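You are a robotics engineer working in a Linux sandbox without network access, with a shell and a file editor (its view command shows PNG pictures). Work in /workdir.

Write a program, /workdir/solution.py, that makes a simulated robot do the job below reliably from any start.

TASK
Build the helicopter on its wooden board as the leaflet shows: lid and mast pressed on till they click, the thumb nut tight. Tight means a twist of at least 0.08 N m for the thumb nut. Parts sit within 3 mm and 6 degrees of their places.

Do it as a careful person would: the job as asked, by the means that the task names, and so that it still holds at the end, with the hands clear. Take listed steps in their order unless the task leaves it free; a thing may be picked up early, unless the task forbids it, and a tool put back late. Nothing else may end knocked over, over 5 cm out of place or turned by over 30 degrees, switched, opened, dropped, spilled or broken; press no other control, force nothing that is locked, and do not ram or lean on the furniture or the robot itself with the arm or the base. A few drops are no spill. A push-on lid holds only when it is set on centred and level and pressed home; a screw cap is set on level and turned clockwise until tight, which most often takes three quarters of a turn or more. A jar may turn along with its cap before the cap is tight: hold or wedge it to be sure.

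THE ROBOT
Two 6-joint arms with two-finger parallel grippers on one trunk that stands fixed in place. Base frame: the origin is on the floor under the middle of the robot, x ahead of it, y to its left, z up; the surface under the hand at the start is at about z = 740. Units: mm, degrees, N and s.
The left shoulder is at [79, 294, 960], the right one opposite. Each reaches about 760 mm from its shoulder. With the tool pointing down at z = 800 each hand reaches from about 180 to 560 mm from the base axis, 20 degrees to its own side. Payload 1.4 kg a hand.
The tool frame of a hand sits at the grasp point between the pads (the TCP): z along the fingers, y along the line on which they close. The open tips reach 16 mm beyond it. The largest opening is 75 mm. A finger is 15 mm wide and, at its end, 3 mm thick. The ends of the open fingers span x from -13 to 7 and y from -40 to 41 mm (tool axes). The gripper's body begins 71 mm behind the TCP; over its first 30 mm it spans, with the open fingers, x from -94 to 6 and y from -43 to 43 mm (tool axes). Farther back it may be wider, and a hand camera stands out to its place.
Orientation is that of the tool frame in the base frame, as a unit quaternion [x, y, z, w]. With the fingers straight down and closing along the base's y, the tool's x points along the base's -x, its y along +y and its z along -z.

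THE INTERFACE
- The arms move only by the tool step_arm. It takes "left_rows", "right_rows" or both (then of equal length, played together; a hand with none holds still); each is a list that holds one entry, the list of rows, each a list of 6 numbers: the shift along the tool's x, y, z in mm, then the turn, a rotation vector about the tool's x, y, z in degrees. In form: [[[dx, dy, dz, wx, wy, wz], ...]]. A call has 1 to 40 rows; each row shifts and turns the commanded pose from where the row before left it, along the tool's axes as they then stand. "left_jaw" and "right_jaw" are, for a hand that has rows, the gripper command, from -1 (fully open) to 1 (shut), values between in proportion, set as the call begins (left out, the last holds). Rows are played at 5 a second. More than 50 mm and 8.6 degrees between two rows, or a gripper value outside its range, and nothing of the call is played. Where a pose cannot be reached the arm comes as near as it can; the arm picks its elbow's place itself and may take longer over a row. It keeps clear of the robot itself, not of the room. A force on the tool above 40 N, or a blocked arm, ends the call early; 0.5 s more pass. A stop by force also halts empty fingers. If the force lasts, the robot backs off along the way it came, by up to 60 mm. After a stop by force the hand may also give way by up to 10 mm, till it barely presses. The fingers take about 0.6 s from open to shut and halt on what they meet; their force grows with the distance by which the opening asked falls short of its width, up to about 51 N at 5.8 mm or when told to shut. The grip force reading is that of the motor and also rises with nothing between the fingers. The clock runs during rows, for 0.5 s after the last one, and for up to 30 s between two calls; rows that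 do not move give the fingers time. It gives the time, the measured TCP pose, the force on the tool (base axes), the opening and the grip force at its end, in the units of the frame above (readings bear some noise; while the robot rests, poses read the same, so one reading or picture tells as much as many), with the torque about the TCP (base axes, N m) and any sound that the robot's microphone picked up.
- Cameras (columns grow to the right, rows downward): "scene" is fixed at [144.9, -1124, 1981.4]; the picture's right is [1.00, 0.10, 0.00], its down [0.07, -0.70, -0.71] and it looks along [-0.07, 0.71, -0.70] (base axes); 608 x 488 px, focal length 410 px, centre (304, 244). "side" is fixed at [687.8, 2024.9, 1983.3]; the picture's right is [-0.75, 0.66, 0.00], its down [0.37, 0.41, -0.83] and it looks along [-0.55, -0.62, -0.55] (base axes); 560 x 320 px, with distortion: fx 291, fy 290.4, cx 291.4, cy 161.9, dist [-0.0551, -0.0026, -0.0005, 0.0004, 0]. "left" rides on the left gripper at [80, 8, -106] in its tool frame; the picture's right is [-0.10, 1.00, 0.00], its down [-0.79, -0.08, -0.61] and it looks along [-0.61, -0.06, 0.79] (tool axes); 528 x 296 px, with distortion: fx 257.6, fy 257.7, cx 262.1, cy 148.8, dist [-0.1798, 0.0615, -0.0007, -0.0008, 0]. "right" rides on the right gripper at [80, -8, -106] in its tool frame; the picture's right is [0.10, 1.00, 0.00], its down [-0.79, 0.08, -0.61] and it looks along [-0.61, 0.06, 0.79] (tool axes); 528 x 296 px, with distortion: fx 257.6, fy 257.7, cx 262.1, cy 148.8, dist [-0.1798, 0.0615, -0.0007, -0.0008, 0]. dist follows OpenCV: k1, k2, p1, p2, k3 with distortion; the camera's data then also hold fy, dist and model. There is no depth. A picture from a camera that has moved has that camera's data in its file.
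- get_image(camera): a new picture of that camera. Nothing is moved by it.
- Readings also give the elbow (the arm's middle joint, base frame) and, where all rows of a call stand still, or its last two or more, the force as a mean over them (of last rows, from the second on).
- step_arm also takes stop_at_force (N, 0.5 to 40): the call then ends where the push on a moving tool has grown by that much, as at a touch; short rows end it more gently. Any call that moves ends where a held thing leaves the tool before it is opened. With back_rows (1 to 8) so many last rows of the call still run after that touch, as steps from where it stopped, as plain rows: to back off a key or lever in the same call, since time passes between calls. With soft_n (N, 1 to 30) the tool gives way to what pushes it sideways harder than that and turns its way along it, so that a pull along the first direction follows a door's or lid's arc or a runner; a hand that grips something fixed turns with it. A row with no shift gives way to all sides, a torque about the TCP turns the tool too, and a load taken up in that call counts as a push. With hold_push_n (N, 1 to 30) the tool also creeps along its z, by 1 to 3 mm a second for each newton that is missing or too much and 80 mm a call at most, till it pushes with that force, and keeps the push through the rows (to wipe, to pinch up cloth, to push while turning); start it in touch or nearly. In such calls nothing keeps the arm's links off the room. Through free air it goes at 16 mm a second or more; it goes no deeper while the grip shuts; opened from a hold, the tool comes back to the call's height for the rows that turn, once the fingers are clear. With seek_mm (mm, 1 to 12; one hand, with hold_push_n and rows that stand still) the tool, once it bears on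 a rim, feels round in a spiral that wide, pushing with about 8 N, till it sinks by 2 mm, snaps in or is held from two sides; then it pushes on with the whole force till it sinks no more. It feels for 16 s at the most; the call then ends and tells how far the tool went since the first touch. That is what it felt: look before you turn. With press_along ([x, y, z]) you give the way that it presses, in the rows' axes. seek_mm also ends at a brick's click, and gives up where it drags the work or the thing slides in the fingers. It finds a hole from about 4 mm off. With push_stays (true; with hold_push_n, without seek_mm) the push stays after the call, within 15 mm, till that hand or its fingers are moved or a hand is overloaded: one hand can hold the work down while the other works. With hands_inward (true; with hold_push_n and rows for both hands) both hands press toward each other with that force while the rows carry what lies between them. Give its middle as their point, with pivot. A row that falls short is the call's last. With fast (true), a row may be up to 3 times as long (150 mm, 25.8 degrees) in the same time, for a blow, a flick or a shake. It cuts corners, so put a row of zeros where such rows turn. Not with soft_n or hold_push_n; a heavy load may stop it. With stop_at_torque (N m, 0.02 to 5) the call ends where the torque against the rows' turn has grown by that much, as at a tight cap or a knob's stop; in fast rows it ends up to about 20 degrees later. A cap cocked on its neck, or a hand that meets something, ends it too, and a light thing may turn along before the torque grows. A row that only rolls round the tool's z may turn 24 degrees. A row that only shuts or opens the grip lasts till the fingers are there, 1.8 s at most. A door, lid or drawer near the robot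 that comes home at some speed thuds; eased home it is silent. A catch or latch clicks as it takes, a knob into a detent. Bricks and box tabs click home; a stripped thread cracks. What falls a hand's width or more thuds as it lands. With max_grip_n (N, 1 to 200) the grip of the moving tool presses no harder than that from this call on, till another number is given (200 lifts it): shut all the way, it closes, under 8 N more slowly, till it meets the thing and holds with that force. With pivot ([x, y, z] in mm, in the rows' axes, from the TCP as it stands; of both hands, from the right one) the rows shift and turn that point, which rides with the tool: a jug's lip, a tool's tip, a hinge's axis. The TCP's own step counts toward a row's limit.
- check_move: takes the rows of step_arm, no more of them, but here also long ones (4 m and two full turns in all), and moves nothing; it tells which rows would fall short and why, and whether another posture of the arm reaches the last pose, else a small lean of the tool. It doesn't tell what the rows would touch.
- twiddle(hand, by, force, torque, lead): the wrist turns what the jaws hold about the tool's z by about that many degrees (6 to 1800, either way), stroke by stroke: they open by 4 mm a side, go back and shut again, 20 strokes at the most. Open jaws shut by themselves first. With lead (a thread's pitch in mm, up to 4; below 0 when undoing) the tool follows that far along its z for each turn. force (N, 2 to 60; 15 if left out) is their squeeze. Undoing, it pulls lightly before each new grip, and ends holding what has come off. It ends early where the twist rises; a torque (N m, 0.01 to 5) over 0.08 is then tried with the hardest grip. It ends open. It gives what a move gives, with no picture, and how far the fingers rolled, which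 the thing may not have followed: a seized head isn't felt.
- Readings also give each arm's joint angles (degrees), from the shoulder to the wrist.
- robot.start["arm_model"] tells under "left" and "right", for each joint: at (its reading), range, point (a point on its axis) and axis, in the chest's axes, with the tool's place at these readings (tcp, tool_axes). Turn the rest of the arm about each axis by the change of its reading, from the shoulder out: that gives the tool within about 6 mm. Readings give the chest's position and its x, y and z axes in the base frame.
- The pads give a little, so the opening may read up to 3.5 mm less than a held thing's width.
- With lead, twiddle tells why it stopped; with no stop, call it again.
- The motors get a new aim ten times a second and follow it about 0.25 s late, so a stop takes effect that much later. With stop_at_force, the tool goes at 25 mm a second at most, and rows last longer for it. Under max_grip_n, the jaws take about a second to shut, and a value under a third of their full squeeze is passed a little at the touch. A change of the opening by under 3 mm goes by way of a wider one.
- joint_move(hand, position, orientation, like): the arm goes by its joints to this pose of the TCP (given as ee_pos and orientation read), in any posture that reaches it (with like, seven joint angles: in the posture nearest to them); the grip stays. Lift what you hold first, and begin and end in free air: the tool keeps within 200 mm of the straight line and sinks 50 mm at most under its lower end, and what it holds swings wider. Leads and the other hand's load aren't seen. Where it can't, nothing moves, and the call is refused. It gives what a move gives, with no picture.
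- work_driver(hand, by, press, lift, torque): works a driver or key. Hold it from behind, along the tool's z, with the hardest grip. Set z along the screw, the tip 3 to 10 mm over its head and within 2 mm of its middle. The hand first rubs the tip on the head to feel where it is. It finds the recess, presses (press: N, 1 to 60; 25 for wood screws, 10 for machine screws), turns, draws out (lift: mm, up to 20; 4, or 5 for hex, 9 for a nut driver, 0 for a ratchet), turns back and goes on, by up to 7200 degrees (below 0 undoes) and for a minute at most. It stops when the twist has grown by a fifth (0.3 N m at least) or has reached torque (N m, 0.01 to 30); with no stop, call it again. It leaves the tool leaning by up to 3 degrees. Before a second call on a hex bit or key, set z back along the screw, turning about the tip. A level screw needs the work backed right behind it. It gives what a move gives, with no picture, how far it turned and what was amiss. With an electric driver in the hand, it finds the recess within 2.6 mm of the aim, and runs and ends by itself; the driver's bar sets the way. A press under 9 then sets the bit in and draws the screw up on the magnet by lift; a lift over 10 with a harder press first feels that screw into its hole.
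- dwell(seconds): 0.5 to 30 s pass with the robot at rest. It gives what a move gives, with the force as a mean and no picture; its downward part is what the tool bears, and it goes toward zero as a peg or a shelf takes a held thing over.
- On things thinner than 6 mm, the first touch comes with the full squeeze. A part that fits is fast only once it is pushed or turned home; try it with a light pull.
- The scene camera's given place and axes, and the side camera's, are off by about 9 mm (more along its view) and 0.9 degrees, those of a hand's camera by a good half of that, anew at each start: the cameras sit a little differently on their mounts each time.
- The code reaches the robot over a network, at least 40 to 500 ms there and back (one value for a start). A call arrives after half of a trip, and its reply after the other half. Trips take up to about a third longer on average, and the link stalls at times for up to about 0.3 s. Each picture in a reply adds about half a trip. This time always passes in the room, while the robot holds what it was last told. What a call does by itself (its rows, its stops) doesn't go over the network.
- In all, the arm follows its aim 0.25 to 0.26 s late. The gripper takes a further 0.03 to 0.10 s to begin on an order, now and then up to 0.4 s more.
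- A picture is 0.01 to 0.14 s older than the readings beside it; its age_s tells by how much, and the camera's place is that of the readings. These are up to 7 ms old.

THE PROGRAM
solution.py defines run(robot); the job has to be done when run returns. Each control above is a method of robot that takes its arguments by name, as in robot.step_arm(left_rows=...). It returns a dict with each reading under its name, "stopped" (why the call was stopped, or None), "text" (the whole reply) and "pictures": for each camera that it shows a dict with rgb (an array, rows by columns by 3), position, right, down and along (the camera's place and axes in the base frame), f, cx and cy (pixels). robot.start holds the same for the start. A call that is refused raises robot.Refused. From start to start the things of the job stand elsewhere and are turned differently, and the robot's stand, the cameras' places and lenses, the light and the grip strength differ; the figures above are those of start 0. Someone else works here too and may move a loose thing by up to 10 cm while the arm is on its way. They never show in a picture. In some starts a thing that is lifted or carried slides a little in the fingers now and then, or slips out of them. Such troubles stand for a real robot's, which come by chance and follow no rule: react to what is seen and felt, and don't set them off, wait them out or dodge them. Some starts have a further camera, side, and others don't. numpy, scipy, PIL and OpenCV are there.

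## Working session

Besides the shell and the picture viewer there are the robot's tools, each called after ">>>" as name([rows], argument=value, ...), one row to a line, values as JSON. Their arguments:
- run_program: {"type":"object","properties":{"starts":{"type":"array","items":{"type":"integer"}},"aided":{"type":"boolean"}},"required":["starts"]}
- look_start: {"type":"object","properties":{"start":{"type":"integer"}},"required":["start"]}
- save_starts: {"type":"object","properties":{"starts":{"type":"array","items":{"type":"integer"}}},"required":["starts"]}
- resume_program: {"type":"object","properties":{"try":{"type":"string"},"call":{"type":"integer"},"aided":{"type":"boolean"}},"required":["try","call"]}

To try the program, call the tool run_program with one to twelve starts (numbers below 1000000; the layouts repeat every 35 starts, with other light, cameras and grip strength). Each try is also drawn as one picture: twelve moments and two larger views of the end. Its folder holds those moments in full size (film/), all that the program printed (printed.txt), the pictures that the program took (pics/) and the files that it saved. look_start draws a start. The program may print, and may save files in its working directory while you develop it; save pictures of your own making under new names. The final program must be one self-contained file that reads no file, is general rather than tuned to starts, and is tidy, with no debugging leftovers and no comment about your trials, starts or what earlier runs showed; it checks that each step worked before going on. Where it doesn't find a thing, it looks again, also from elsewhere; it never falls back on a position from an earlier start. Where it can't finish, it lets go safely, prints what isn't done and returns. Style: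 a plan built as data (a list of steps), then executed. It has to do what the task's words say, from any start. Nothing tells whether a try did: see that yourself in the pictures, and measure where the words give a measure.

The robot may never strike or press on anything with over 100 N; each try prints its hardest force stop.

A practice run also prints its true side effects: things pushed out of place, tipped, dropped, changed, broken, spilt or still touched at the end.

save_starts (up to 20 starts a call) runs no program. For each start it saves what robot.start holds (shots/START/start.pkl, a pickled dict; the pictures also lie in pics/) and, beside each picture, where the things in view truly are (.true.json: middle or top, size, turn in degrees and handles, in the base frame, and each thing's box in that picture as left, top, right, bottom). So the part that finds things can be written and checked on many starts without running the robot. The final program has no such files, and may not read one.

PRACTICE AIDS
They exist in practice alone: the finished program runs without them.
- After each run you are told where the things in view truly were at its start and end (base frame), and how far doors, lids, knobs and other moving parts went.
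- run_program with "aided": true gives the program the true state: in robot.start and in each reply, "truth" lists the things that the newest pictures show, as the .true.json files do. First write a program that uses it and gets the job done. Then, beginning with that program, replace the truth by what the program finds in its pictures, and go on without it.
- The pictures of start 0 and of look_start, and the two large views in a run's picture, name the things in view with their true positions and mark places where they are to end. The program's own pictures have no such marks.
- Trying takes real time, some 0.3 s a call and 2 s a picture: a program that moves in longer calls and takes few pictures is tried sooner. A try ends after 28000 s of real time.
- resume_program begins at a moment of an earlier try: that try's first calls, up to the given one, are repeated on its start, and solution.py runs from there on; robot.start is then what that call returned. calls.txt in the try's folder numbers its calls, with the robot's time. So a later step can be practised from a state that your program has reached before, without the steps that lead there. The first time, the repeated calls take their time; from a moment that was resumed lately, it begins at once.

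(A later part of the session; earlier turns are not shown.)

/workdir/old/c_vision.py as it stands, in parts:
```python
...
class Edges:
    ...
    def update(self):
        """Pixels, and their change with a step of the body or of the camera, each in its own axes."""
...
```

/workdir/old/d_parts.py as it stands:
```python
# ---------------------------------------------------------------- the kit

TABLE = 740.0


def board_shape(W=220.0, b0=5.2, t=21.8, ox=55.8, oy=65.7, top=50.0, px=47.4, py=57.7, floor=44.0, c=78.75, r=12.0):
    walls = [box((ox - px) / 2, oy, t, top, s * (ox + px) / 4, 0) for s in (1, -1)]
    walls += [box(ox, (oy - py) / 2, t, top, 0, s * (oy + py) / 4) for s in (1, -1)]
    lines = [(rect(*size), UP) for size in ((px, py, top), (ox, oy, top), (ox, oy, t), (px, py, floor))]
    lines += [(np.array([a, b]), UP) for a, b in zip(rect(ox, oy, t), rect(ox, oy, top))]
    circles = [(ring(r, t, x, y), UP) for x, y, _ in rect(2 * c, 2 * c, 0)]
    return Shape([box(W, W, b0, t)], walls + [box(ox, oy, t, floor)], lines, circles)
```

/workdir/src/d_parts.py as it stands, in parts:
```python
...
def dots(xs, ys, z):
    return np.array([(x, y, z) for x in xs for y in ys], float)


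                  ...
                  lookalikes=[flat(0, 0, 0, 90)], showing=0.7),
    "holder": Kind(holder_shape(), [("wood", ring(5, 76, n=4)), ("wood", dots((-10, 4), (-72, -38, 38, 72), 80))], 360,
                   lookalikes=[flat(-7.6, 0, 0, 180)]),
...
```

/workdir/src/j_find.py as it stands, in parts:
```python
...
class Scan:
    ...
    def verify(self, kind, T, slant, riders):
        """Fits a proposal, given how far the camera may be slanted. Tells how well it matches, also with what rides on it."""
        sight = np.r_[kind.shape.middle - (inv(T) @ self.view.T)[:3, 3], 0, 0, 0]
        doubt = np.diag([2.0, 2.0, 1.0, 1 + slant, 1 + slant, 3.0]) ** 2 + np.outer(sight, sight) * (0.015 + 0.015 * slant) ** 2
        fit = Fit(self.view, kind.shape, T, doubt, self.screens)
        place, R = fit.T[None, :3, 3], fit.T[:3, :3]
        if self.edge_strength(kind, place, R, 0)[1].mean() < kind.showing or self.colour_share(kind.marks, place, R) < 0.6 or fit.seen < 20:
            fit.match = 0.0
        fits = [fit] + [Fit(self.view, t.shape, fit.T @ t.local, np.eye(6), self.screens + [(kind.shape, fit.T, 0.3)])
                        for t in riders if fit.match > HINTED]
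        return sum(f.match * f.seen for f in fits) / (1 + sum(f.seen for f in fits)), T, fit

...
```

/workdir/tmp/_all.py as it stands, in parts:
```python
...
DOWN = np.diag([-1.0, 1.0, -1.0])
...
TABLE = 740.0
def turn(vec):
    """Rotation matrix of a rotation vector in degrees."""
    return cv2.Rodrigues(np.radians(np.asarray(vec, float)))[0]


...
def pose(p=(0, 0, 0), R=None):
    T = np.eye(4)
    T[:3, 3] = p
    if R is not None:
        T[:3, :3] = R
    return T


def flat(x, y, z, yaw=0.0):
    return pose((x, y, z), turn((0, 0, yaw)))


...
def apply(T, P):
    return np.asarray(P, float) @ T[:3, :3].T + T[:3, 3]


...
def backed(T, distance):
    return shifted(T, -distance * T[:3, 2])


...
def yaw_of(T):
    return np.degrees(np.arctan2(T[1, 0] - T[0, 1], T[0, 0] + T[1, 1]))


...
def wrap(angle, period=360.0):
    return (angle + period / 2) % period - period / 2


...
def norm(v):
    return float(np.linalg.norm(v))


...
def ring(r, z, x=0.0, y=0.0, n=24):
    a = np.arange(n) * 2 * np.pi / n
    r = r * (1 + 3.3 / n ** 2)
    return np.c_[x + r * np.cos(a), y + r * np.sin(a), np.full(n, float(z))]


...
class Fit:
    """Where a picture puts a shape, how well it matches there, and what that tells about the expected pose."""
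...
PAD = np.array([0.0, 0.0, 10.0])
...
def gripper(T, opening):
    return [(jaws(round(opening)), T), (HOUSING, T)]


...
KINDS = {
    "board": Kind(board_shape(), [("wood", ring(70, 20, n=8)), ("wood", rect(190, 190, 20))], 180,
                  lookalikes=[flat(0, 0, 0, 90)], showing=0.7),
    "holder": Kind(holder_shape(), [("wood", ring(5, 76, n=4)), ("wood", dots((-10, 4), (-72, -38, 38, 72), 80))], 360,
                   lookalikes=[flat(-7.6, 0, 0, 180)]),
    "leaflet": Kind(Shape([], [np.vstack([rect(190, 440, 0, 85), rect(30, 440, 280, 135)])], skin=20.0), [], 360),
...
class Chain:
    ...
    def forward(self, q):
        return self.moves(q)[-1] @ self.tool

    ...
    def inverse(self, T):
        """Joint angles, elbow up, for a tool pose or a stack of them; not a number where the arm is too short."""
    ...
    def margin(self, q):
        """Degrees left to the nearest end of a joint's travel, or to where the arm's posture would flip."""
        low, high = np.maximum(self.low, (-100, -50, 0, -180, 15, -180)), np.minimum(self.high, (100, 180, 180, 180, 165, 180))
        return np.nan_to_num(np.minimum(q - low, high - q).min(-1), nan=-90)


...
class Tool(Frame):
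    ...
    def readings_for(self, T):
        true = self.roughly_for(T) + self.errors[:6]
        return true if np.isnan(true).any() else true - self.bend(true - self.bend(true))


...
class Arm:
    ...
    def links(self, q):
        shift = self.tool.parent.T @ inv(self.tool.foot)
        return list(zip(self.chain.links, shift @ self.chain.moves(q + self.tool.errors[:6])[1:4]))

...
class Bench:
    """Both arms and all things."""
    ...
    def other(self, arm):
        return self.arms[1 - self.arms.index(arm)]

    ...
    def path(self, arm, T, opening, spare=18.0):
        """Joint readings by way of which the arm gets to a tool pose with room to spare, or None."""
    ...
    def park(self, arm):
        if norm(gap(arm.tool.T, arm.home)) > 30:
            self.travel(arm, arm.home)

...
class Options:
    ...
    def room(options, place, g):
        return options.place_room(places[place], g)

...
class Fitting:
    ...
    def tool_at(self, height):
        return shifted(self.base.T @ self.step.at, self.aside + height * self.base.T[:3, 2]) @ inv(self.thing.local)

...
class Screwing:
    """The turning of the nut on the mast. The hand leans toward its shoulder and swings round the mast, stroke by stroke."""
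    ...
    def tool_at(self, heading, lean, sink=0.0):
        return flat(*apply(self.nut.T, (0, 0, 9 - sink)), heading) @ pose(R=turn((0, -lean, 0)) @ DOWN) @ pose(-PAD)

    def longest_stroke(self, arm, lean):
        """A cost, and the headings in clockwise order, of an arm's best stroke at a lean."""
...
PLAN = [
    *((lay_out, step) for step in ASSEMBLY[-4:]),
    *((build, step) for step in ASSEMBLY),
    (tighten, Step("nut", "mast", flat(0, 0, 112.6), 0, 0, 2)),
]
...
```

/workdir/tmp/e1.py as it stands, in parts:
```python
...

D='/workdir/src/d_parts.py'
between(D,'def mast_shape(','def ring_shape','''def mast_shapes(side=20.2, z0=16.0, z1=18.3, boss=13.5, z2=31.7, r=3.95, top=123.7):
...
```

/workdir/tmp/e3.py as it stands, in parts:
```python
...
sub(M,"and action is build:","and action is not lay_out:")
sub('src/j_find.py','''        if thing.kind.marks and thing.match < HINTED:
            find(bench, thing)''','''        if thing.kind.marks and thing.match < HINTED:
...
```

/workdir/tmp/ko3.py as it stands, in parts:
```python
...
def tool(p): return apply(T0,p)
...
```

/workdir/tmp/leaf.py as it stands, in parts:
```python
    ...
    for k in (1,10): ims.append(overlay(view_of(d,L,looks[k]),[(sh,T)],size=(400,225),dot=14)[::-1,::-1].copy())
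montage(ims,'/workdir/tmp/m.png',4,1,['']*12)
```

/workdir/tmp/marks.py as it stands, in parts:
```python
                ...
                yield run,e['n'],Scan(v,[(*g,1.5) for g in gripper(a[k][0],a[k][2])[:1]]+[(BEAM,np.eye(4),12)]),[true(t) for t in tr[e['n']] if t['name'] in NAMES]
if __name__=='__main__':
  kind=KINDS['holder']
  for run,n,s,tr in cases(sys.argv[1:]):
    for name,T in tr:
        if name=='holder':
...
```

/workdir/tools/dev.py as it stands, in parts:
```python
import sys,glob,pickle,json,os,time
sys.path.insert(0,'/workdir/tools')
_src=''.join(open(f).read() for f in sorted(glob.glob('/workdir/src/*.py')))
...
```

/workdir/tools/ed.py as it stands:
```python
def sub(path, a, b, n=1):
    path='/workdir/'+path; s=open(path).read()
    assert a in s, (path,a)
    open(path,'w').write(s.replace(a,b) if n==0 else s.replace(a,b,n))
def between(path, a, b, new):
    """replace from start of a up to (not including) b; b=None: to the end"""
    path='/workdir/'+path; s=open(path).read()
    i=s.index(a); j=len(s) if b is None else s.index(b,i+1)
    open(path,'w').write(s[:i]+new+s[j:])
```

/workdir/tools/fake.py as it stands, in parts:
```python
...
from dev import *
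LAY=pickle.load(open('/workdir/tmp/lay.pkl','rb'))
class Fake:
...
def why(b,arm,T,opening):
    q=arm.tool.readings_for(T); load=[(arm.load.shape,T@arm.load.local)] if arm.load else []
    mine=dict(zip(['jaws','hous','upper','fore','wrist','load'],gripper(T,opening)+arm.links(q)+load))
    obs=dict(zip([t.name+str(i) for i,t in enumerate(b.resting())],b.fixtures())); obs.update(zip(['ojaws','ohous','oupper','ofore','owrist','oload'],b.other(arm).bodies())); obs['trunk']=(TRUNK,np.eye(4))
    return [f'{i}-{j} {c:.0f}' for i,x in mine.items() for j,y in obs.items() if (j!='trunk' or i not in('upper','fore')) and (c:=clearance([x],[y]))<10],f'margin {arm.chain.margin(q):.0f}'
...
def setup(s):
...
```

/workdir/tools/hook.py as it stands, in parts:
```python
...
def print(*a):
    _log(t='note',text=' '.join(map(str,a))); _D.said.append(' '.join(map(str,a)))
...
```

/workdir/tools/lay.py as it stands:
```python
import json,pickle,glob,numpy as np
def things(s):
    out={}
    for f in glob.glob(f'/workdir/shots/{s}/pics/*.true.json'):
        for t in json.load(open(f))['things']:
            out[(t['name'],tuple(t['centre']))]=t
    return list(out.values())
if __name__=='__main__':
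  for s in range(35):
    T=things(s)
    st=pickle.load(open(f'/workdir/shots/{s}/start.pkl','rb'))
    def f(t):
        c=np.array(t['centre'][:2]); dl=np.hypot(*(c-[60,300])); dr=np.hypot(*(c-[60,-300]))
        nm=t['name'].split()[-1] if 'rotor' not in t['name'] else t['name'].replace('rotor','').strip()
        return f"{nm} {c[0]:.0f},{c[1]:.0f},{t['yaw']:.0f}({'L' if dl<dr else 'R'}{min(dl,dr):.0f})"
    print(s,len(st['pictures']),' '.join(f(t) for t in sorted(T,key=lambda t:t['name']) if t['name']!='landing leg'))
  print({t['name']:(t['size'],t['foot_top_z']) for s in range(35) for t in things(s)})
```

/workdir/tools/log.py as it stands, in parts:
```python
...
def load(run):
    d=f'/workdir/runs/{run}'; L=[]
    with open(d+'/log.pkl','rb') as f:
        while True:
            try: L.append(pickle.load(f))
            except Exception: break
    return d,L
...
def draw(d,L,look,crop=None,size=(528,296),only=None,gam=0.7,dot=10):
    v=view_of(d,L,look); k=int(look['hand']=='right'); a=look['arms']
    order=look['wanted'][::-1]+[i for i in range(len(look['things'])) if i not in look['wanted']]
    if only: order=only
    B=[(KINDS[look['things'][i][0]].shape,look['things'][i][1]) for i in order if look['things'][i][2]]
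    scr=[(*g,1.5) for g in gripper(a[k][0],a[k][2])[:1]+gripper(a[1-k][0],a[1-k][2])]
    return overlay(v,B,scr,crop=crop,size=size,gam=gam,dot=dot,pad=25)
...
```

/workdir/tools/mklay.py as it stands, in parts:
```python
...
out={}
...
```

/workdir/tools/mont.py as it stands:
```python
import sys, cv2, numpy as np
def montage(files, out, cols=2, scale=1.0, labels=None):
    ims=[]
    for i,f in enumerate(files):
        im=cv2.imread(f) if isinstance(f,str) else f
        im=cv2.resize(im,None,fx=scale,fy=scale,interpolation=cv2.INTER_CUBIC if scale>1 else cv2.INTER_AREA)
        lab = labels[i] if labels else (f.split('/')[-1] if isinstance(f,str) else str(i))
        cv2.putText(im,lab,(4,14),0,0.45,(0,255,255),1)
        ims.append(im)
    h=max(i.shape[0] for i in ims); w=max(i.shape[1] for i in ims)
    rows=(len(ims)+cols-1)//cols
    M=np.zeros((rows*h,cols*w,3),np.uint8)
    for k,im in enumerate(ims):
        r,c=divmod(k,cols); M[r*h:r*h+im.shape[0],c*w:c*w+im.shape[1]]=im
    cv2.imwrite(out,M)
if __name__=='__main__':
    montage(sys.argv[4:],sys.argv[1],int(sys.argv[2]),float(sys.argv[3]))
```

```bash
cd /workdir && export OMP_NUM_THREADS=1 OPENBLAS_NUM_THREADS=1 && cat > tmp/top.py <<'E'
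import sys; sys.path.insert(0,'/workdir/tools')
from dev import *
LAY=pickle.load(open('/workdir/tmp/lay.pkl','rb'))
def top(bodies,extra=(),sc=0.42):
    im=np.full((int(950*sc),int(1300*sc),3),255,np.uint8)
    px=lambda P:np.c_[(650-P[:,1])*sc,(950-P[:,0])*sc].astype(np.int32)
    for y in(300,-300):
        c=tuple(int(v) for v in px(np.array([[60,y]]))[0]); cv2.circle(im,c,int(712*sc),(200,200,255),1); cv2.circle(im,c,5,(0,0,255),-1)
    for n,s,T in bodies:
        for so in s.solids: cv2.polylines(im,[cv2.convexHull(px(apply(T,so.points)))],True,(0,0,0),1)
        if n: cv2.putText(im,n[:3],tuple(int(v) for v in px(T[None,:3,3])[0]+5),0,0.35,(200,0,0))
    for s,T in extra:
        for so in s.solids: cv2.polylines(im,[cv2.convexHull(px(apply(T,so.points)))],True,(0,150,0),1)
    return im
if __name__=='__main__':
    LEAF={4:(754,88,0),12:(746,-240,4),24:(682,-80,-2)}
    ims=[]
    for s in (4,12,20,24,21,18):
        B=[(n,KINDS[n].shape,T) for n,T in LAY[s]]
        if s in LEAF: B.append(('',KINDS['leaflet'].shape,flat(*LEAF[s][:2],TABLE,LEAF[s][2])))
        ims.append(top(B))
    montage(ims,'/workdir/tmp/m.png',3,1,list(map(str,(4,12,20,24,21,18))))
    rows=[]
    for s in range(35):
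        for n,T in LAY[s]:
            r=min(np.hypot(T[0,3]-60,T[1,3]-y) for y in(300,-300))
            if r>615: rows.append((round(r),s,n))
    print(sorted(rows)[::-1])
E
python tmp/top.py
```

```text
[(748, 20, 'nut'), (745, 12, 'cell'), (701, 4, 'nut'), (660, 24, 'nut'), (652, 18, 'red rotor'), (641, 24, 'spacer'), (637, 12, 'nut'), (637, 12, 'cell'), (621, 30, 'nut'), (619, 1, 'cell')]
```

View /workdir/tmp/m.png

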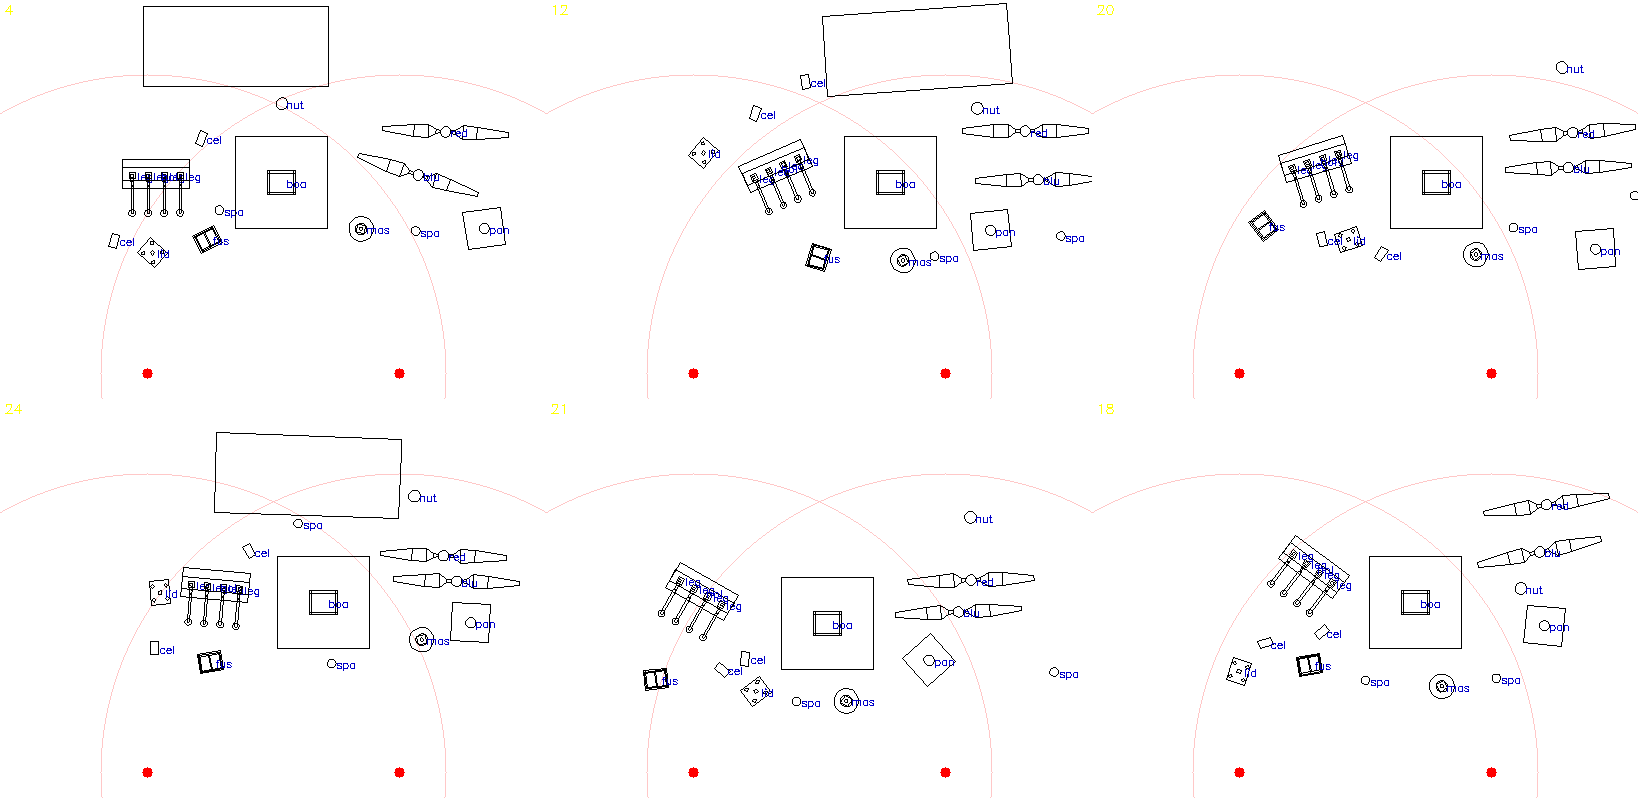

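```bash
cd /workdir && export OMP_NUM_THREADS=1 OPENBLAS_NUM_THREADS=1 && cat > tmp/reach.py <<'E'
import sys; sys.path.insert(0,'/workdir/tools')
from fake import *
r,b=setup(20); arm=b.arms[1]; print(arm.chain.low,arm.chain.high,arm.chain.point.round())
# max radial reach of the pad point at a height, by lean and roll; table clearance of the hand
for z,op in ((752,42),(782,33)):
  print('z',z)
  for lean in (40,45,50,55,60,65,70,80):
    row=[]
    for roll in (0,20,40,60,90,120,140,160,180):
        R=turn((0,-lean,0))@DOWN@turn((0,0,roll))
        rs=np.arange(600,860,2); T=np.array([pose((60+x,-300,z),R)@pose(-PAD) for x in rs])
        m=arm.chain.margin(arm.chain.inverse(T)); ok=rs[m>2]
        k=np.flatnonzero(m>2)[-1] if len(ok) else 0
        low=min(apply(P,s.corners)[:,2].min()-TABLE for s,P in gripper(T[k],op)+arm.links(arm.chain.inverse(T[k]))[2:])
        row.append(f'{ok.max() if len(ok) else 0}/{low:3.0f}')
    print(lean,*row)
R=turn((0,-45,0))@DOWN
for x in (680,700,705,710,715): print(x,arm.chain.inverse(pose((60+x,-300,752),R)@pose(-PAD)))
E
python tmp/reach.py
```

```text
[-148.  -88.   14.  -88.    2. -118.] [173. 118. 175.  88. 178. 118.] [[  60. -300.  919.]
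 [  80. -300.  960.]
 [  80. -300. 1224.]
 [ 325. -300. 1284.]
 [ 365. -300. 1210.]
 [ 325. -300. 1175.]]
z 752
40 662/  4 664/ -1 670/ -5 678/ -8 694/ -8 0/ -8 0/ -5 0/ -2 0/  4
45 682/  4 682/ -2 688/ -6 696/ -9 710/ -9 0/ -9 0/-11 0/-13 0/ -6
50 698/  4 700/ -2 704/ -7 710/-10 724/-10 0/-10 0/-22 0/-24 0/-16
55 714/ -2 716/ -4 718/ -7 724/-11 734/-11 0/-20 0/-33 0/-35 0/-27
60 728/-16 728/-18 732/ -9 736/-11 744/-12 0/-30 0/-43 0/-46 0/-37
65 740/-30 740/-33 742/-23 744/-12 750/-12 0/-39 0/-53 0/-56 0/-46
70 748/-44 750/-46 750/-37 752/-16 754/-12 0/-48 0/-63 0/-66 0/-56
80 760/-70 760/-73 758/-62 756/-40 754/-22 0/-65 0/-80 0/-83 0/-75
z 782
40 660/ 34 662/ 30 668/ 27 678/ 25 694/ 25 0/ 25 0/ 27 0/ 28 0/ 34
45 680/ 34 682/ 29 688/ 26 696/ 24 710/ 24 0/ 24 0/ 19 0/ 17 0/ 24
50 698/ 34 700/ 29 704/ 25 712/ 23 724/ 23 0/ 20 0/  8 0/  6 0/ 14
55 714/ 28 716/ 26 720/ 25 726/ 23 738/ 23 0/ 10 0/ -3 0/ -5 0/  3
60 730/ 14 730/ 12 734/ 21 738/ 22 748/ 22 0/  0 0/-13 0/-16 0/ -7
65 742/ -0 744/ -3 746/  7 748/ 22 756/ 22 0/ -9 0/-23 0/-26 0/-16
70 752/-14 754/-16 754/ -7 756/ 14 760/ 22 0/-18 0/-33 0/-36 0/-26
80 766/-40 766/-43 766/-32 764/-10 762/  8 0/-35 0/-50 0/-53 0/-45
680 [-0.01 84.87 24.25 25.86 89.99 -0.01]
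700 [-0.01   nan   nan   nan 89.99 -0.01]
705 [-0.01   nan   nan   nan 89.99 -0.01]
710 [-0.01   nan   nan   nan 89.99 -0.01]
715 [-0.01   nan   nan   nan 89.99 -0.01]
```

```bash
cd /workdir && export OMP_NUM_THREADS=1 OPENBLAS_NUM_THREADS=1 && cat > tools/yaws.py <<'E'
import sys; sys.path.insert(0,'/workdir/tools')
from log import *
G={'red rotor':(-75,180,875),'blue rotor':(35,180,905),'solar panel':(0,90,940),'rotor mast':(0,90,895),'build board':(0,90,0)}
for d in sum((sorted(glob.glob(f'/workdir/runs/{a}*')) for a in sys.argv[1:]),[]):
    r=os.path.basename(d); d,L=load(r); last={}; out=[]; step='';
    for e in L:
        if e['t']=='note' and ' ok t=' in e['text'] and int(e['text'].split()[0])>7: out.append('|'+e['text'].split()[0])
        if e['t']=='image' and e['truth']:
            for t in e['truth']:
                g=G.get(t['name'])
                if g and g[2]<t['centre'][2]<g[2]+12+800*(g[2]==0):
                    v=round(wrap(t['yaw']-g[0],g[1]))
                    if abs(last.get(t['name'],99)-v)>1: out.append(f"{e['call']}{t['name'].split()[t['name'][0] in 's' or t['name'][:2] in('ro','bu')][:3]}{v:+d}"); last[t['name']]=v
    print(r[4:],*out)
E
python tools/yaws.py 018 016
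```

```text
start35 6boa+0 507mas+5 |8 560red-3 |9 |10 644blu+2 |11 |12 715pan+3 |13 |14 |15
start37 2boa+0 456mas+1 |8 506red-1 |9 |10 585blu-2 |11 |12 666pan-2 |13 |14 |15
start38 6boa+0
start39 6boa+0 555mas-1 |8 603red-3 607red-18 |9 |10 687blu-6 |11 |12 764pan-4 |13
start44 2boa+0 524mas+0 |8 576red+1 |9 |10 657blu+1 |11 |12 733pan+1 |13 |14 846blu-1 922pan-1 |15
start47 2boa+0
start59 2boa+0 482mas-2 |8 538red+0 |9 |10 612blu+1 |11 |12 685pan+1 |13 |14
start64 6boa+0 465mas+2 |8 512red+2 |9 |10 601blu+2 |11 |12 692pan+2 |13 |14 858blu+0 885blu+2 |15
start13 6boa+0 455mas+1 |8 502red+0 |9 |10 582blu+0 |11 |12 679pan+1 |13
start16 2boa+0 408mas+1 |8 451red-2 |9 |10 536blu+0 |11 |12 605pan+1 |13 |14
```

```bash
cd /workdir && export OMP_NUM_THREADS=1 OPENBLAS_NUM_THREADS=1 && python tools/log.py 018_start39 528 558 cmn | cut -c1-110; echo; python tools/log.py 018_start39 566 612 n;  python tools/log.py 018_start39 598 610 cmf | cut -c1-130; echo; python tools/log.py 018_start59 474 496 cmn | cut -c1-110
```

```text
530 r 2 p 513.9 -18.8 947.1 lag -3.3 -1.1 -0.1 0.9d F 4 3 1 w 6.5  
      miss -0.6 0.8 17.1 -0.1 0.1 0.1
531 r 2 p 516.0 -18.7 954.8 lag -1.3 -0.6 1.2 0.5d F -3 -2 -2 w 6.5  
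532 r 4 p 513.8 -18.8 949.1 lag -3.5 -0.7 -0.4 0.5d F -1 -1 -1 w 6.5  
533 r 3 p 514.0 -19.5 946.9 lag -3.5 -1.2 0.4 0.5d F 4 2 2 w 6.5  
      miss 0.2 0.7 17.0 0.2 -0.4 0.0
534 r 2 p 514.8 -19.2 946.3 lag -2.8 -0.9 2.4 0.6d F -4 -2 1 w 6.5  
      miss 1.1 1.1 16.4 0.3 -0.5 -0.1
535 r 2 p 515.0 -19.2 945.9 lag -2.6 -0.9 4.0 0.6d F 3 2 6 w 6.5  
      miss 1.3 1.1 16.0 0.3 -0.5 -0.1
536 r 2 p 515.2 -18.4 945.2 lag -2.4 -0.2 5.3 0.7d F 3 2 7 w 6.5  pop
      miss 1.6 2.1 15.3 0.4 -0.6 0.0
536 ## The mast was held up 15.3 mm above its place.
537 r 5 p 515.0 -18.5 962.1 lag -2.6 -0.1 1.2 0.6d F -4 -2 -2 w 6.5  snap
538 r 3 p 513.4 -19.0 958.0 lag -3.9 0.1 1.9 0.3d F 1 1 0 w 6.5  
539 r 3 p 514.0 -20.3 949.9 lag -3.9 -0.9 -0.5 0.5d F 4 2 1 w 6.5  
542 r 2 p 514.7 -20.1 946.5 lag -3.9 -0.7 -1.5 0.6d F 5 2 0 w 6.5  
545 r 2 p 514.7 -20.2 946.5 lag -4.3 -0.7 -0.5 0.8d F 4 3 -0 w 6.5  
      miss -1.1 0.4 16.3 0.1 0.3 0.2
546 r 2 p 516.3 -18.9 952.6 lag -2.9 0.6 -1.3 0.4d F 0 -0 -1 w 6.5  
547 r 3 p 514.7 -20.0 948.9 lag -4.4 -0.8 -0.9 0.6d F 3 2 0 w 6.5  
548 r 2 p 515.0 -20.7 947.0 lag -4.1 -1.6 0.1 0.4d F 4 3 0 w 6.5  
      miss 0.1 -0.6 16.9 -0.0 -0.2 -0.2
549 r 2 p 515.0 -20.1 944.1 lag -4.0 -1.6 -0.3 0.4d F 4 3 1 w 6.5  
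      miss 0.2 -0.1 14.0 -0.1 -0.2 -0.1
550 r 2 p 515.0 -20.2 942.0 lag -4.0 -1.7 -0.4 0.6d F -0 0 -2 w 6.5  
      miss -0.1 -0.3 11.9 -0.1 0.0 -0.0
551 r 2 p 514.5 -20.1 940.4 lag -4.5 -1.7 0.0 0.6d F 2 2 2 w 6.5  
      miss -0.7 -0.1 10.3 -0.1 0.0 0.1
552 r 2 p 514.8 -20.2 938.5 lag -4.2 -1.8 0.2 0.6d F 3 3 -0 w 6.5  
      miss -0.6 -0.3 8.4 -0.1 0.2 -0.1
553 r 2 p 514.8 -20.2 935.2 lag -4.1 -1.8 -1.1 0.6d F 4 2 1 w 6.5  
      miss -0.5 -0.3 5.1 -0.1 0.2 -0.1
554 r 4 p 514.2 -20.0 930.7 lag -4.7 -1.7 2.4 0.5d F 4 1 6 w 6.5  snap
      miss -0.9 -0.1 0.6 -0.0 0.0 -0.0
      miss 0.1 -0.1 0.8 0.2 0.0 -0.1
557 r 2 p 514.4 -19.7 931.1 lag -4.6 -1.5 1.3 0.6d F 1 1 2 w 6.5  
558 r 4 p 515.1 -19.9 930.9 lag -3.9 -1.7 1.1 0.5d F -4 -2 -0 w 14.4  

571 ## plan red rotor right cost -3.3 drop 0 tilt 36 pad [ 1. -0. 17.] relay None cpu 0
608 ## 9 red rotor ok t=1002 pics=205 cpu=139
608 ## plan spacer right cost 2.5 drop 6 tilt 32 pad [ 0.  0. 10.] relay None cpu 8
598 r 4 p 513.1 -19.8 934.1 lag -4.2 -2.2 2.8 0.8d F -0 -0 1 w 24.7  
      miss 0.5 -0.9 32.0 -0.1 -0.1 -0.0
599 r 4 p 513.1 -19.5 924.9 lag -4.2 -2.0 2.6 0.8d F -1 -1 1 w 24.7  
      miss 0.2 -0.8 22.8 -0.1 -0.1 0.0
600 r 4 p 513.4 -20.2 915.7 lag -3.9 -2.7 2.4 0.7d F -1 -1 1 w 24.7  
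      miss 1.1 -0.7 13.7 -0.1 -0.2 -0.1
601 r 4 p 513.3 -19.7 907.1 lag -4.0 -2.3 2.8 0.8d F -1 -0 2 w 24.7  
      miss 0.6 -0.7 5.0 -0.1 -0.1 0.0
602 r 4 p 513.4 -19.6 902.2 lag -3.9 -2.2 2.9 0.8d F -0 -0 1 w 24.7  
      miss 0.5 -0.5 0.1 -0.1 -0.1 0.0
603   r red rotor6 True m0.36 n329 s1 step -0.0 -0.6 -0.1 -0.4 -0.1 0.6 sig 0.8 1.0 0.9 0.7 0.4 1.4
604   l red rotor6 False m0.30 n67 s2 step -0.2 0.7 0.1 -0.1 0.0 -0.7 sig 0.9 1.0 0.9 0.5 0.4 0.7
604   r red rotor6 True m0.45 n323 s0 step 0.5 -1.2 -0.4 -2.8 -1.3 -1.5 sig 1.7 3.7 3.1 7.5 3.5 10.2
604   l red rotor6 True m0.32 n50 s3 step -0.9 1.5 -0.4 -0.0 -0.5 -1.4 sig 1.0 1.4 1.0 0.6 0.5 1.2
      miss 0.1 0.2 -1.0 -3.2 -1.9 -1.7
605 r 4 p 514.9 -19.5 902.6 lag -2.4 -2.1 3.3 0.3d F -0 0 2 w 30.8  
606 r 9 p 494.7 -34.8 939.1 lag -0.7 -0.8 2.5 0.4d F 4 2 -0 w 30.8  
607   r red rotor6 True m0.51 n315 s20 step 0.0 0.3 -0.5 1.5 1.7 -15.1 sig 1.2 1.1 3.1 1.5 1.5 3.6
608   l red rotor6 True m0.47 n199 s1 step -0.1 0.3 0.5 0.1 -0.2 -0.5 sig 1.0 1.0 1.0 0.7 0.5 0.7
      miss 0.0 0.1 -0.5 1.7 1.6 -11.0
609 l 20 p 275.9 440.7 1008.3 lag 2.4 -1.8 -1.1 0.3d F -2 -0 -1 w 74.9  
610 r 20 p 338.7 47.1 799.2 lag -1.9 -2.3 2.1 0.6d F 0 1 1 w 33.4  

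475 r 3 p 462.7 -117.2 944.4 lag -2.2 -0.3 1.9 0.8d F 2 -1 0 w 6.6  
      miss 0.4 -0.3 15.5 -0.0 -0.0 -0.2
476 r 2 p 463.3 -117.8 941.9 lag -1.8 -0.7 1.1 0.7d F 5 2 0 w 6.6  
      miss -0.4 0.2 12.9 -0.0 0.1 -0.1
477 r 2 p 462.9 -118.2 939.4 lag -2.3 -1.1 0.5 0.6d F 3 2 0 w 6.6  
      miss -0.0 0.7 10.4 0.1 0.1 0.0
478 r 2 p 463.0 -118.3 937.4 lag -2.2 -1.1 0.5 0.6d F 3 3 1 w 6.6  
      miss 0.0 0.8 8.4 0.1 0.0 0.0
479 r 2 p 463.1 -118.0 936.3 lag -2.1 -0.8 1.4 0.6d F 3 1 2 w 6.6  
      miss -0.2 0.5 7.3 0.1 0.1 0.0
480 r 2 p 462.8 -117.7 934.6 lag -2.4 -0.5 1.7 0.5d F 1 1 0 w 6.6  
      miss 0.1 0.2 5.6 0.1 0.1 0.2
481 r 4 p 462.7 -118.6 929.8 lag -2.5 -1.4 4.9 0.6d F 2 1 9 w 6.6  snap, pop
      miss 0.2 1.0 0.8 0.1 0.1 0.1
      miss 0.1 -0.1 1.5 -0.1 0.2 -0.2
484 r 2 p 463.2 -118.4 929.8 lag 0.1 0.3 5.3 0.7d F -2 -1 3 w 6.6  
      miss 0.2 0.1 0.8 0.0 -0.2 -0.0
485 r 2 p 462.5 -118.7 929.1 lag 1.3 0.7 7.7 1.4d F 2 1 12 w 6.6  
      miss 0.6 0.2 0.1 -0.1 0.0 0.1
486 r 2 p 462.5 -118.0 928.6 lag 3.5 2.2 9.9 1.8d F 2 1 13 w 6.6  
      miss 0.8 -0.2 -0.4 0.0 -0.2 0.2
487 r 2 p 462.3 -118.4 928.1 lag 5.2 2.4 12.0 2.5d F 1 2 16 w 6.6  
      miss 1.1 0.0 -0.9 -0.1 -0.2 0.1
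488 r 2 p 462.8 -118.3 927.5 lag 7.8 3.4 14.0 3.0d F -3 -2 16 w 6.6  
      miss 0.8 0.2 -1.6 0.1 -0.4 0.3
489 r 2 p 462.6 -118.1 926.9 lag 9.4 4.1 16.0 3.5d F -2 -1 21 w 6.6  
      miss 1.2 -0.1 -2.2 0.0 -0.5 0.3
490 r 2 p 461.8 -117.8 925.7 lag 10.4 5.2 17.3 4.0d F -2 -0 24 w 6.6  
      miss 2.1 -0.2 -3.4 0.2 -0.6 0.3
491 r 2 p 461.1 -118.7 924.4 lag 11.6 4.8 18.4 4.4d F -0 -0 26 w 6.6  
      miss 3.4 0.7 -4.6 0.1 -0.9 0.3
492 r 2 p 463.0 -117.7 930.1 lag -2.2 0.1 3.1 0.4d F -1 0 4 w 6.6  
492 ## The mast has not clicked.
493 r 4 p 463.0 -117.7 930.7 lag -2.2 0.1 3.7 0.5d F -0 -0 0 w 14.6  snap
494 r 9 p 453.6 -122.3 971.5 lag 0.0 1.0 -0.0 0.4d F 1 0 -1 w 14.6  
      miss -0.2 -0.2 1.5 -0.3 -0.3 -0.3
496 ## 8 mast ok t=895 pics=179 cpu=126
496 ## plan red rotor right cost 2.7 drop 3 tilt 32 pad [ 0.  0. 19.] relay None cpu 0
```

```bash
cd /workdir && export OMP_NUM_THREADS=1 OPENBLAS_NUM_THREADS=1 && python tools/log.py 018_start44 44 58 cn | cut -c1-130; python - <<'E'
import sys; sys.path.insert(0,'/workdir/tools')
from log import *
d,L=load('018_start44')
for e in L:
    if e['t']=='image' and 40<e['call']<60: print(e['call'],[(t['centre'],t['tilt']) for t in e['truth'] if 'spacer' in t['name']])
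    if e['t']=='call' and e['call'] in(52,53,54): print(e['call'],e['r']['text'][:0],{k:v for k,v in e['k'].items() if 'rows' not in k}, [l for l in e['r']['text'].splitlines() if 'heard' in l or 'stop' in l])
E
python - <<'E'
import sys; sys.path.insert(0,'/workdir/tools')
from log import *
# in-hand slides: big steps in fits of a held thing
for d in sorted(glob.glob('/workdir/runs/018*'))+sorted(glob.glob('/workdir/runs/016*'))+sorted(glob.glob('/workdir/runs/013*')):
    r=os.path.basename(d); d,L=load(r); out=[]; held={}
    for e in L:
        if e['t']=='call' and e['name']=='step_arm':
            for h in('left','right'):
                if h+'_jaw' in e['k']: held[h]=e['k'][h+'_jaw']>0.99; 
        if e['t']=='fit' and held.get(e['hand']) and e['ok'] and e['call']>45 and norm(e['rel'][:3,3])<190 and e['name'] not in('board','holder') and (norm(e['step'][:3])>3.5 and e['name']!='leg' or norm(e['step'][3:])>5): out.append(f"{e['call']}{e['name'][:4]} {norm(e['step'][:3]):.0f}mm {norm(e['step'][3:]):.0f}d")
    print(r,*out[:12],sep='; ')
E
```

```text
45 r 5 p 205.3 -71.4 776.8 lag 0.2 -0.5 0.6 0.4d F -0 -0 2 w 34.1  
47 r 3 p 203.3 -70.0 763.1 lag -0.8 0.5 0.1 0.3d F 1 -1 1 w 34.1  
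48 r 2 p 203.0 -70.9 758.2 lag -1.0 -0.2 1.2 0.3d F -1 -1 5 w 34.1  
49 r 2 p 202.4 -70.2 758.2 lag -2.0 0.4 1.8 0.4d F 0 -1 6 w 34.1  
50 r 2 p 202.8 -70.6 758.0 lag -2.4 0.3 2.3 0.8d F -1 -3 8 w 34.1  
51 r 4 p 203.6 -69.8 758.1 lag -1.6 1.1 2.4 0.9d F -1 -1 6 w 18.7  
52 r 6 p 205.6 -69.3 779.8 lag -0.2 0.9 -1.5 0.6d F 1 2 -2 w 18.7  
54 r 37 p 216.6 -567.7 782.2 lag -1.1 -0.5 -1.0 0.2d F 1 0 0 w 0.0  
54 ## Trouble: the spacer is not in the jaws, which stand at 0.0 mm.
55 r 18 p 255.9 -494.0 867.5 lag -0.4 1.5 -0.7 0.5d F 0 1 -1 w 74.9  
56 ## plan spacer right cost 1.5 drop 3 tilt 12 pad [ 0.  0. 10.] relay None cpu 22
56 ## plan spacer right cost 4.8 drop 3 tilt 40 pad [ 0.  0. 10.] relay None cpu 2
56 ## plan panel right cost 0.1 drop 0 tilt 16 pad [ 0.  0. 15.] relay None cpu 0
56 ## plan nut right cost 1.8 drop 0 tilt 12 pad [ 0.  0. 10.] relay None cpu 3
56 ## plan fuselage right cost 0.4 drop 0 tilt 8 pad [ 0.  0. 22.] relay None cpu 0
57 l 15 p 280.7 439.5 1004.4 lag 0.2 0.5 -1.4 0.3d F -0 0 -1 w 74.9  
58 r 27 p 194.9 156.5 817.0 lag -0.2 -2.2 0.8 0.5d F -2 -2 0 w 69.9  
42 []
44 [([204.0, -77.0, 748.0], 0), ([194.0, -307.0, 748.0], 0)]
46 [([204.0, -77.0, 748.0], 0)]
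52  {} []
53 [([207.0, -74.0, 769.0], 0), ([194.0, -307.0, 748.0], 0)]
54  {} []
56 [([221.0, -561.0, 748.0], 0)]
59 []
018_start35
018_start37
018_start38
018_start39
018_start44; 177lid 7mm 1d
018_start47
018_start59
018_start64; 533spac 4mm 0d
016_start13
016_start16
013_start13
013_start16
013_start2; 73cell 24mm 18d
013_start29
013_start3
013_start8
```

```bash
cd /workdir && export OMP_NUM_THREADS=1 OPENBLAS_NUM_THREADS=1 && python - <<'E'
import sys; sys.path.insert(0,'/workdir/tools')
from log import *
for r in('018_start35','018_start59','018_start64','018_start44','018_start37','018_start39'):
    d,L=load(r); tr={e['n']:e['truth'] for e in L if e['t']=='image'}; out=[]; sel=[]
    for e in L:
        if e['t']=='note' and e['text'].startswith('8 mast'): break
        if e['t']=='look' and 5 in e['wanted']:
            t=[x for x in tr[e['n']] if x['name']=='rotor mast']
            if t: out.append(f"{e['call']}{e['hand'][0]}{wrap(yaw_of(e['things'][5][1])-t[0]['yaw'],90):+.0f}"); sel.append(e)
    print(r,*out)
    if r.endswith('35'): pick=(d,L,[sel[0]]+sel[-8:-4]+sel[-1:])
d,L,sel=pick
montage([draw(d,L,e,True,(500,400),only=[5,4],dot=8) for e in sel],'/workdir/tmp/m.png',3,1,[f"{e['call']} {e['hand']}" for e in sel])
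E
```

```text
018_start35 479r-23 481r-2 483r-3 488r-3 490r-4 492l-4 495r-4 496l-4 498r-4 499l-4 507r-4 508l-4 512r-5 513l-5
018_start59 454r+3 456r+5 458r+4 463r+3 465r+3 467l+3 470r+2 471l+3 473r+2 474l+2 482r+2 483l+2 495r+2 496l+2
018_start64 436r+18 438l-1 440l-2 446l-2 448l-1 450r-2 453l-2 454r-2 456l-2 457r-2 465l-2 466r-2 470l-2 471r-2
018_start44 490r+44 492r+3 494r+3 499r+3 501r+3 503l+1 506r+1 507l+1 509r+0 510l-0 524r+0 525l+0 529r+1 530l+1
018_start37 428r+38 430r-0 432r-0 437r-1 439r-2 441l-2 444r-1 445l-2 447r-2 448l-2 456r-1 457l-2 461r-2 462l-2
018_start39 509r-23 511r-0 513r+0 518r+0 520r+0 522l-0 525r+1 526l+1 528r+1 529l+1 540r+0 541l+1 543r+1 544l+1 555r+1 556l+1 560r+2 561l+2
```

View /workdir/tmp/m.png

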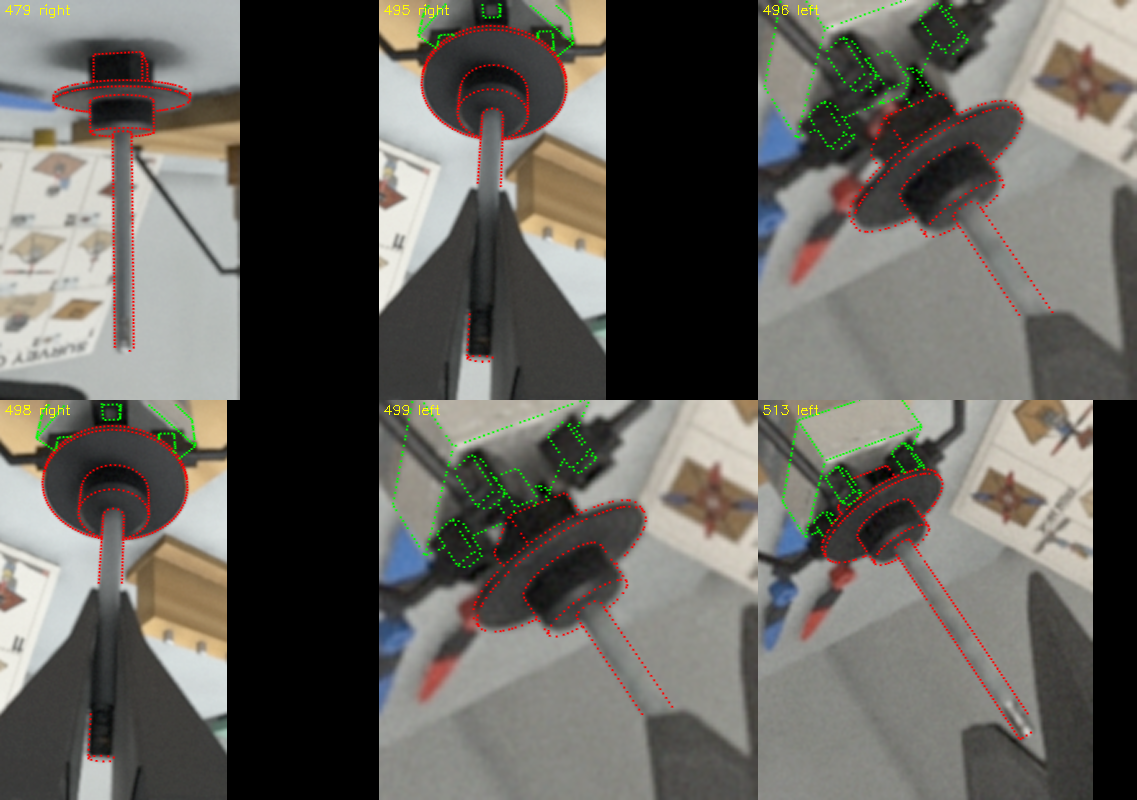

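```bash
cd /workdir && export OMP_NUM_THREADS=1 OPENBLAS_NUM_THREADS=1 && cat > tools/state.py <<'E'
import sys; sys.path.insert(0,'/workdir/tools')
from fake import *
def restore(run,k):
    s=pickle.load(open(f'/workdir/runs/{run}/state{k}.pkl','rb')); r=Fake(s['start']); b=Bench(r)
    fr=b.room.frames; b.room.P=s['P']; b.spread=s['foot']; b.sounds.update(s['sounds'])
    for f,(p,local,d) in zip(fr,s['frames']): f.parent=fr[p] if p>=0 else b.room; f.local=local; vars(f).update(d)
    for a,(aim,o,l,w) in zip(b.arms,s['arms']):
        a.opening=r.w[a.hand]=o; a.command=r.T[a.hand]=a.chain.forward(a.q)
    return r,b
E
python - <<'E'
import sys; sys.path.insert(0,'/workdir/tools')
from state import *
r,b=restore('018_start59',15); step=PLAN[-1][1]
s=Screwing(b,step); print(s.arm.hand,s.lean,s.headings)
for a in b.arms:
    for lean in range(0,55,9):
        c,_,l,h=s.longest_stroke(a,lean); print(a.hand,lean,round(c,1),h[[0,-1]] if len(h) else '',end=' | ')
b.park(b.other(s.arm))
for d in (0,15,30,45):
    T=backed(s.tool_at(s.headings[0],s.lean),d); print('\n',d,s.arm.tool.readings_for(T),why(b,s.arm,T,40))
print(s.arm.q,why(b,s.arm,s.arm.tool.T,40))
E
python tools/log.py 018_start59 91 97 cn | cut -c1-260
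```

```text
right 18 [ 80  76  72  68  64  60  56  52  48  44  40  36  32  28  24  20  16  12   8   4   0  -4  -8 -12 -16 -20 -24 -28 -32]
left 0 0.0  | left 9 1.5  | left 18 3.0  | left 27 4.5  | left 36 -4.0 [-28 -64] | left 45 -15.5 [ -4 -92] | left 54 -19.0 [   8 -100] | right 0 0.0  | right 9 1.5  | right 18 -26.0 [ 80 -32] | right 27 -24.5 [ 80 -32] | right 36 -23.0 [ 80 -32] | right 45 -21.5 [ 80 -32] | right 54 -20.0 [ 80 -32] | 
 0 [ 22.59  34.99  57.03  76.58  73.89 -55.87] (['jaws-panel8 9', 'jaws-nut9 6'], 'margin 11')

 15 [ 22.07  35.34  53.14  80.27  73.8  -56.41] (['jaws-nut9 6'], 'margin 8')

 30 [ 21.53  36.06  48.55  84.27  73.72 -56.96] ([], 'margin 4')

 45 [ 20.99  37.32  42.96  88.75  73.63 -57.51] ([], 'margin -1')
[ 41.3   14.01  90.5   49.28 135.55  56.09] ([], 'margin 29')
91 r 15 p 560.8 45.4 834.3 lag -0.3 -0.3 2.4 0.5d F -4 -3 0 w 33.3  
93 r 5 p 564.0 47.8 832.1 lag -10.2 -7.3 23.8 0.9d F -4 -4 0 w 33.3   right hand out of reach, approached as far as the arm can: row 2 (row 2: the arm would meet the other arm; short by 8.0 
93 ## Trouble: the right arm was stopped: row 2 (row 2: the arm would meet the other arm; short by 8.0 mm and 0.0 degrees).
93 ## plan cell left cost 2.1 drop 16 tilt 40 pad [ 0.  0. 41.] relay None cpu 0
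94 r 23 p 279.4 -431.8 1009.0 lag -0.9 1.2 1.4 0.7d F 1 -1 -0 w 33.3  
95 l 19 p 560.6 29.3 827.3 lag 0.1 -2.5 2.1 0.8d F -2 1 1 w 33.1  
97 l 5 p 574.5 41.3 808.5 lag 0.2 -0.8 2.4 0.4d F -5 3 1 w 33.1  
```

```bash
cd /workdir && export OMP_NUM_THREADS=1 OPENBLAS_NUM_THREADS=1 && cp -r src old/src_019 && python - <<'E'
import sys; sys.path.insert(0,'tools')
from ed import *
sub('src/d_parts.py','''[("wood", ring(5, 76, n=4)), ("wood", dots((-10, 4), (-72, -38, 38, 72), 80))], 360,''','''[("wood", ring(12, 35, n=8)), ("wood", dots((-12, 4), (-70, -38, 0, 38, 70), 45))], 360,''')
sub('src/j_find.py','''        fit = Fit(self.view, kind.shape, T, doubt, self.screens)
''','''        fit = Fit(self.view, kind.shape, T, doubt, self.screens + [(t.shape, T @ t.local, 0.3) for t in riders])
''')
E
sed -i 's/for name,T in tr:/for name,T in tr:/' tmp/marks.py; python tmp/marks.py 018_start47 018_start35 018_start59 018_start38 018_start44 018_start64 018_start39 018_start37
```

```text
47 4 m0.61 [1.0, 0.82] edge 0.41 off 9 best 87 | 47 6 m0.58 [1.0, 0.9] edge 0.44 off 3 best 4 | 47 7 m0.58 [0.75, 0.9] edge 0.48 off 6 best 115 | 47 8 m0.59 [0.75, 0.7] edge 0.62 off 4 best 4 | 47 16 m0.58 [0.0, 0.57] edge 0.37 off 8 best 124 | 35 8 m0.57 [0.88, 0.86] edge 0.49 off 5 best 108 | 35 10 m0.56 [0.75, 0.9] edge 0.57 off 7 best 6 | 59 4 m0.64 [0.55, 0.72] edge 0.40 off 11 best 114 | 59 6 m0.60 [1.0, 0.86] edge 0.51 off 23 best 26 | 59 7 m0.63 [1.0, 0.9] edge 0.42 off 9 best 12 | 59 8 m0.57 [0.75, 0.9] edge 0.59 off 8 best 2 | 38 8 m0.64 [0.89, 0.86] edge 0.48 off 14 best 105 | 38 10 m0.63 [1.0, 0.9] edge 0.60 off 12 best 15 | 44 4 m0.62 [0.75, 0.8] edge 0.58 off 15 best 12 | 44 6 m0.65 [0.75, 0.8] edge 0.50 off 4 best 7 | 44 7 m0.65 [0.75, 0.9] edge 0.57 off 6 best 14 | 44 8 m0.65 [0.75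, 0.6] edge 0.71 off 6 best 21 | 44 9 m0.60 [0.75, 0.86] edge 0.33 off 5 best 65 | 44 15 m0.57 [0.75, 0.86] edge 0.57 off 6 best 8 | 64 10 m0.66 [1.0, 0.8] edge 0.54 off 5 best 22 | 39 4 m0.61 [0.88, 0.9] edge 0.51 off 9 best 122 | 39 8 m0.64 [1.0, 0.9] edge 0.57 off 3 best 6 | 39 10 m0.65 [0.75, 0.8] edge 0.55 off 3 best 103 | 37 4 m0.67 [1.0, 0.96] edge 0.52 off 5 best 6 | 37 7 m0.63 [0.88, 0.9] edge 0.45 off 3 best 21 | 37 8 m0.61 [1.0, 0.7] edge 0.61 off 3 best 3 | 37 9 m0.53 [0.58, 0.62] edge 0.39 off 4 best 111 | 
```

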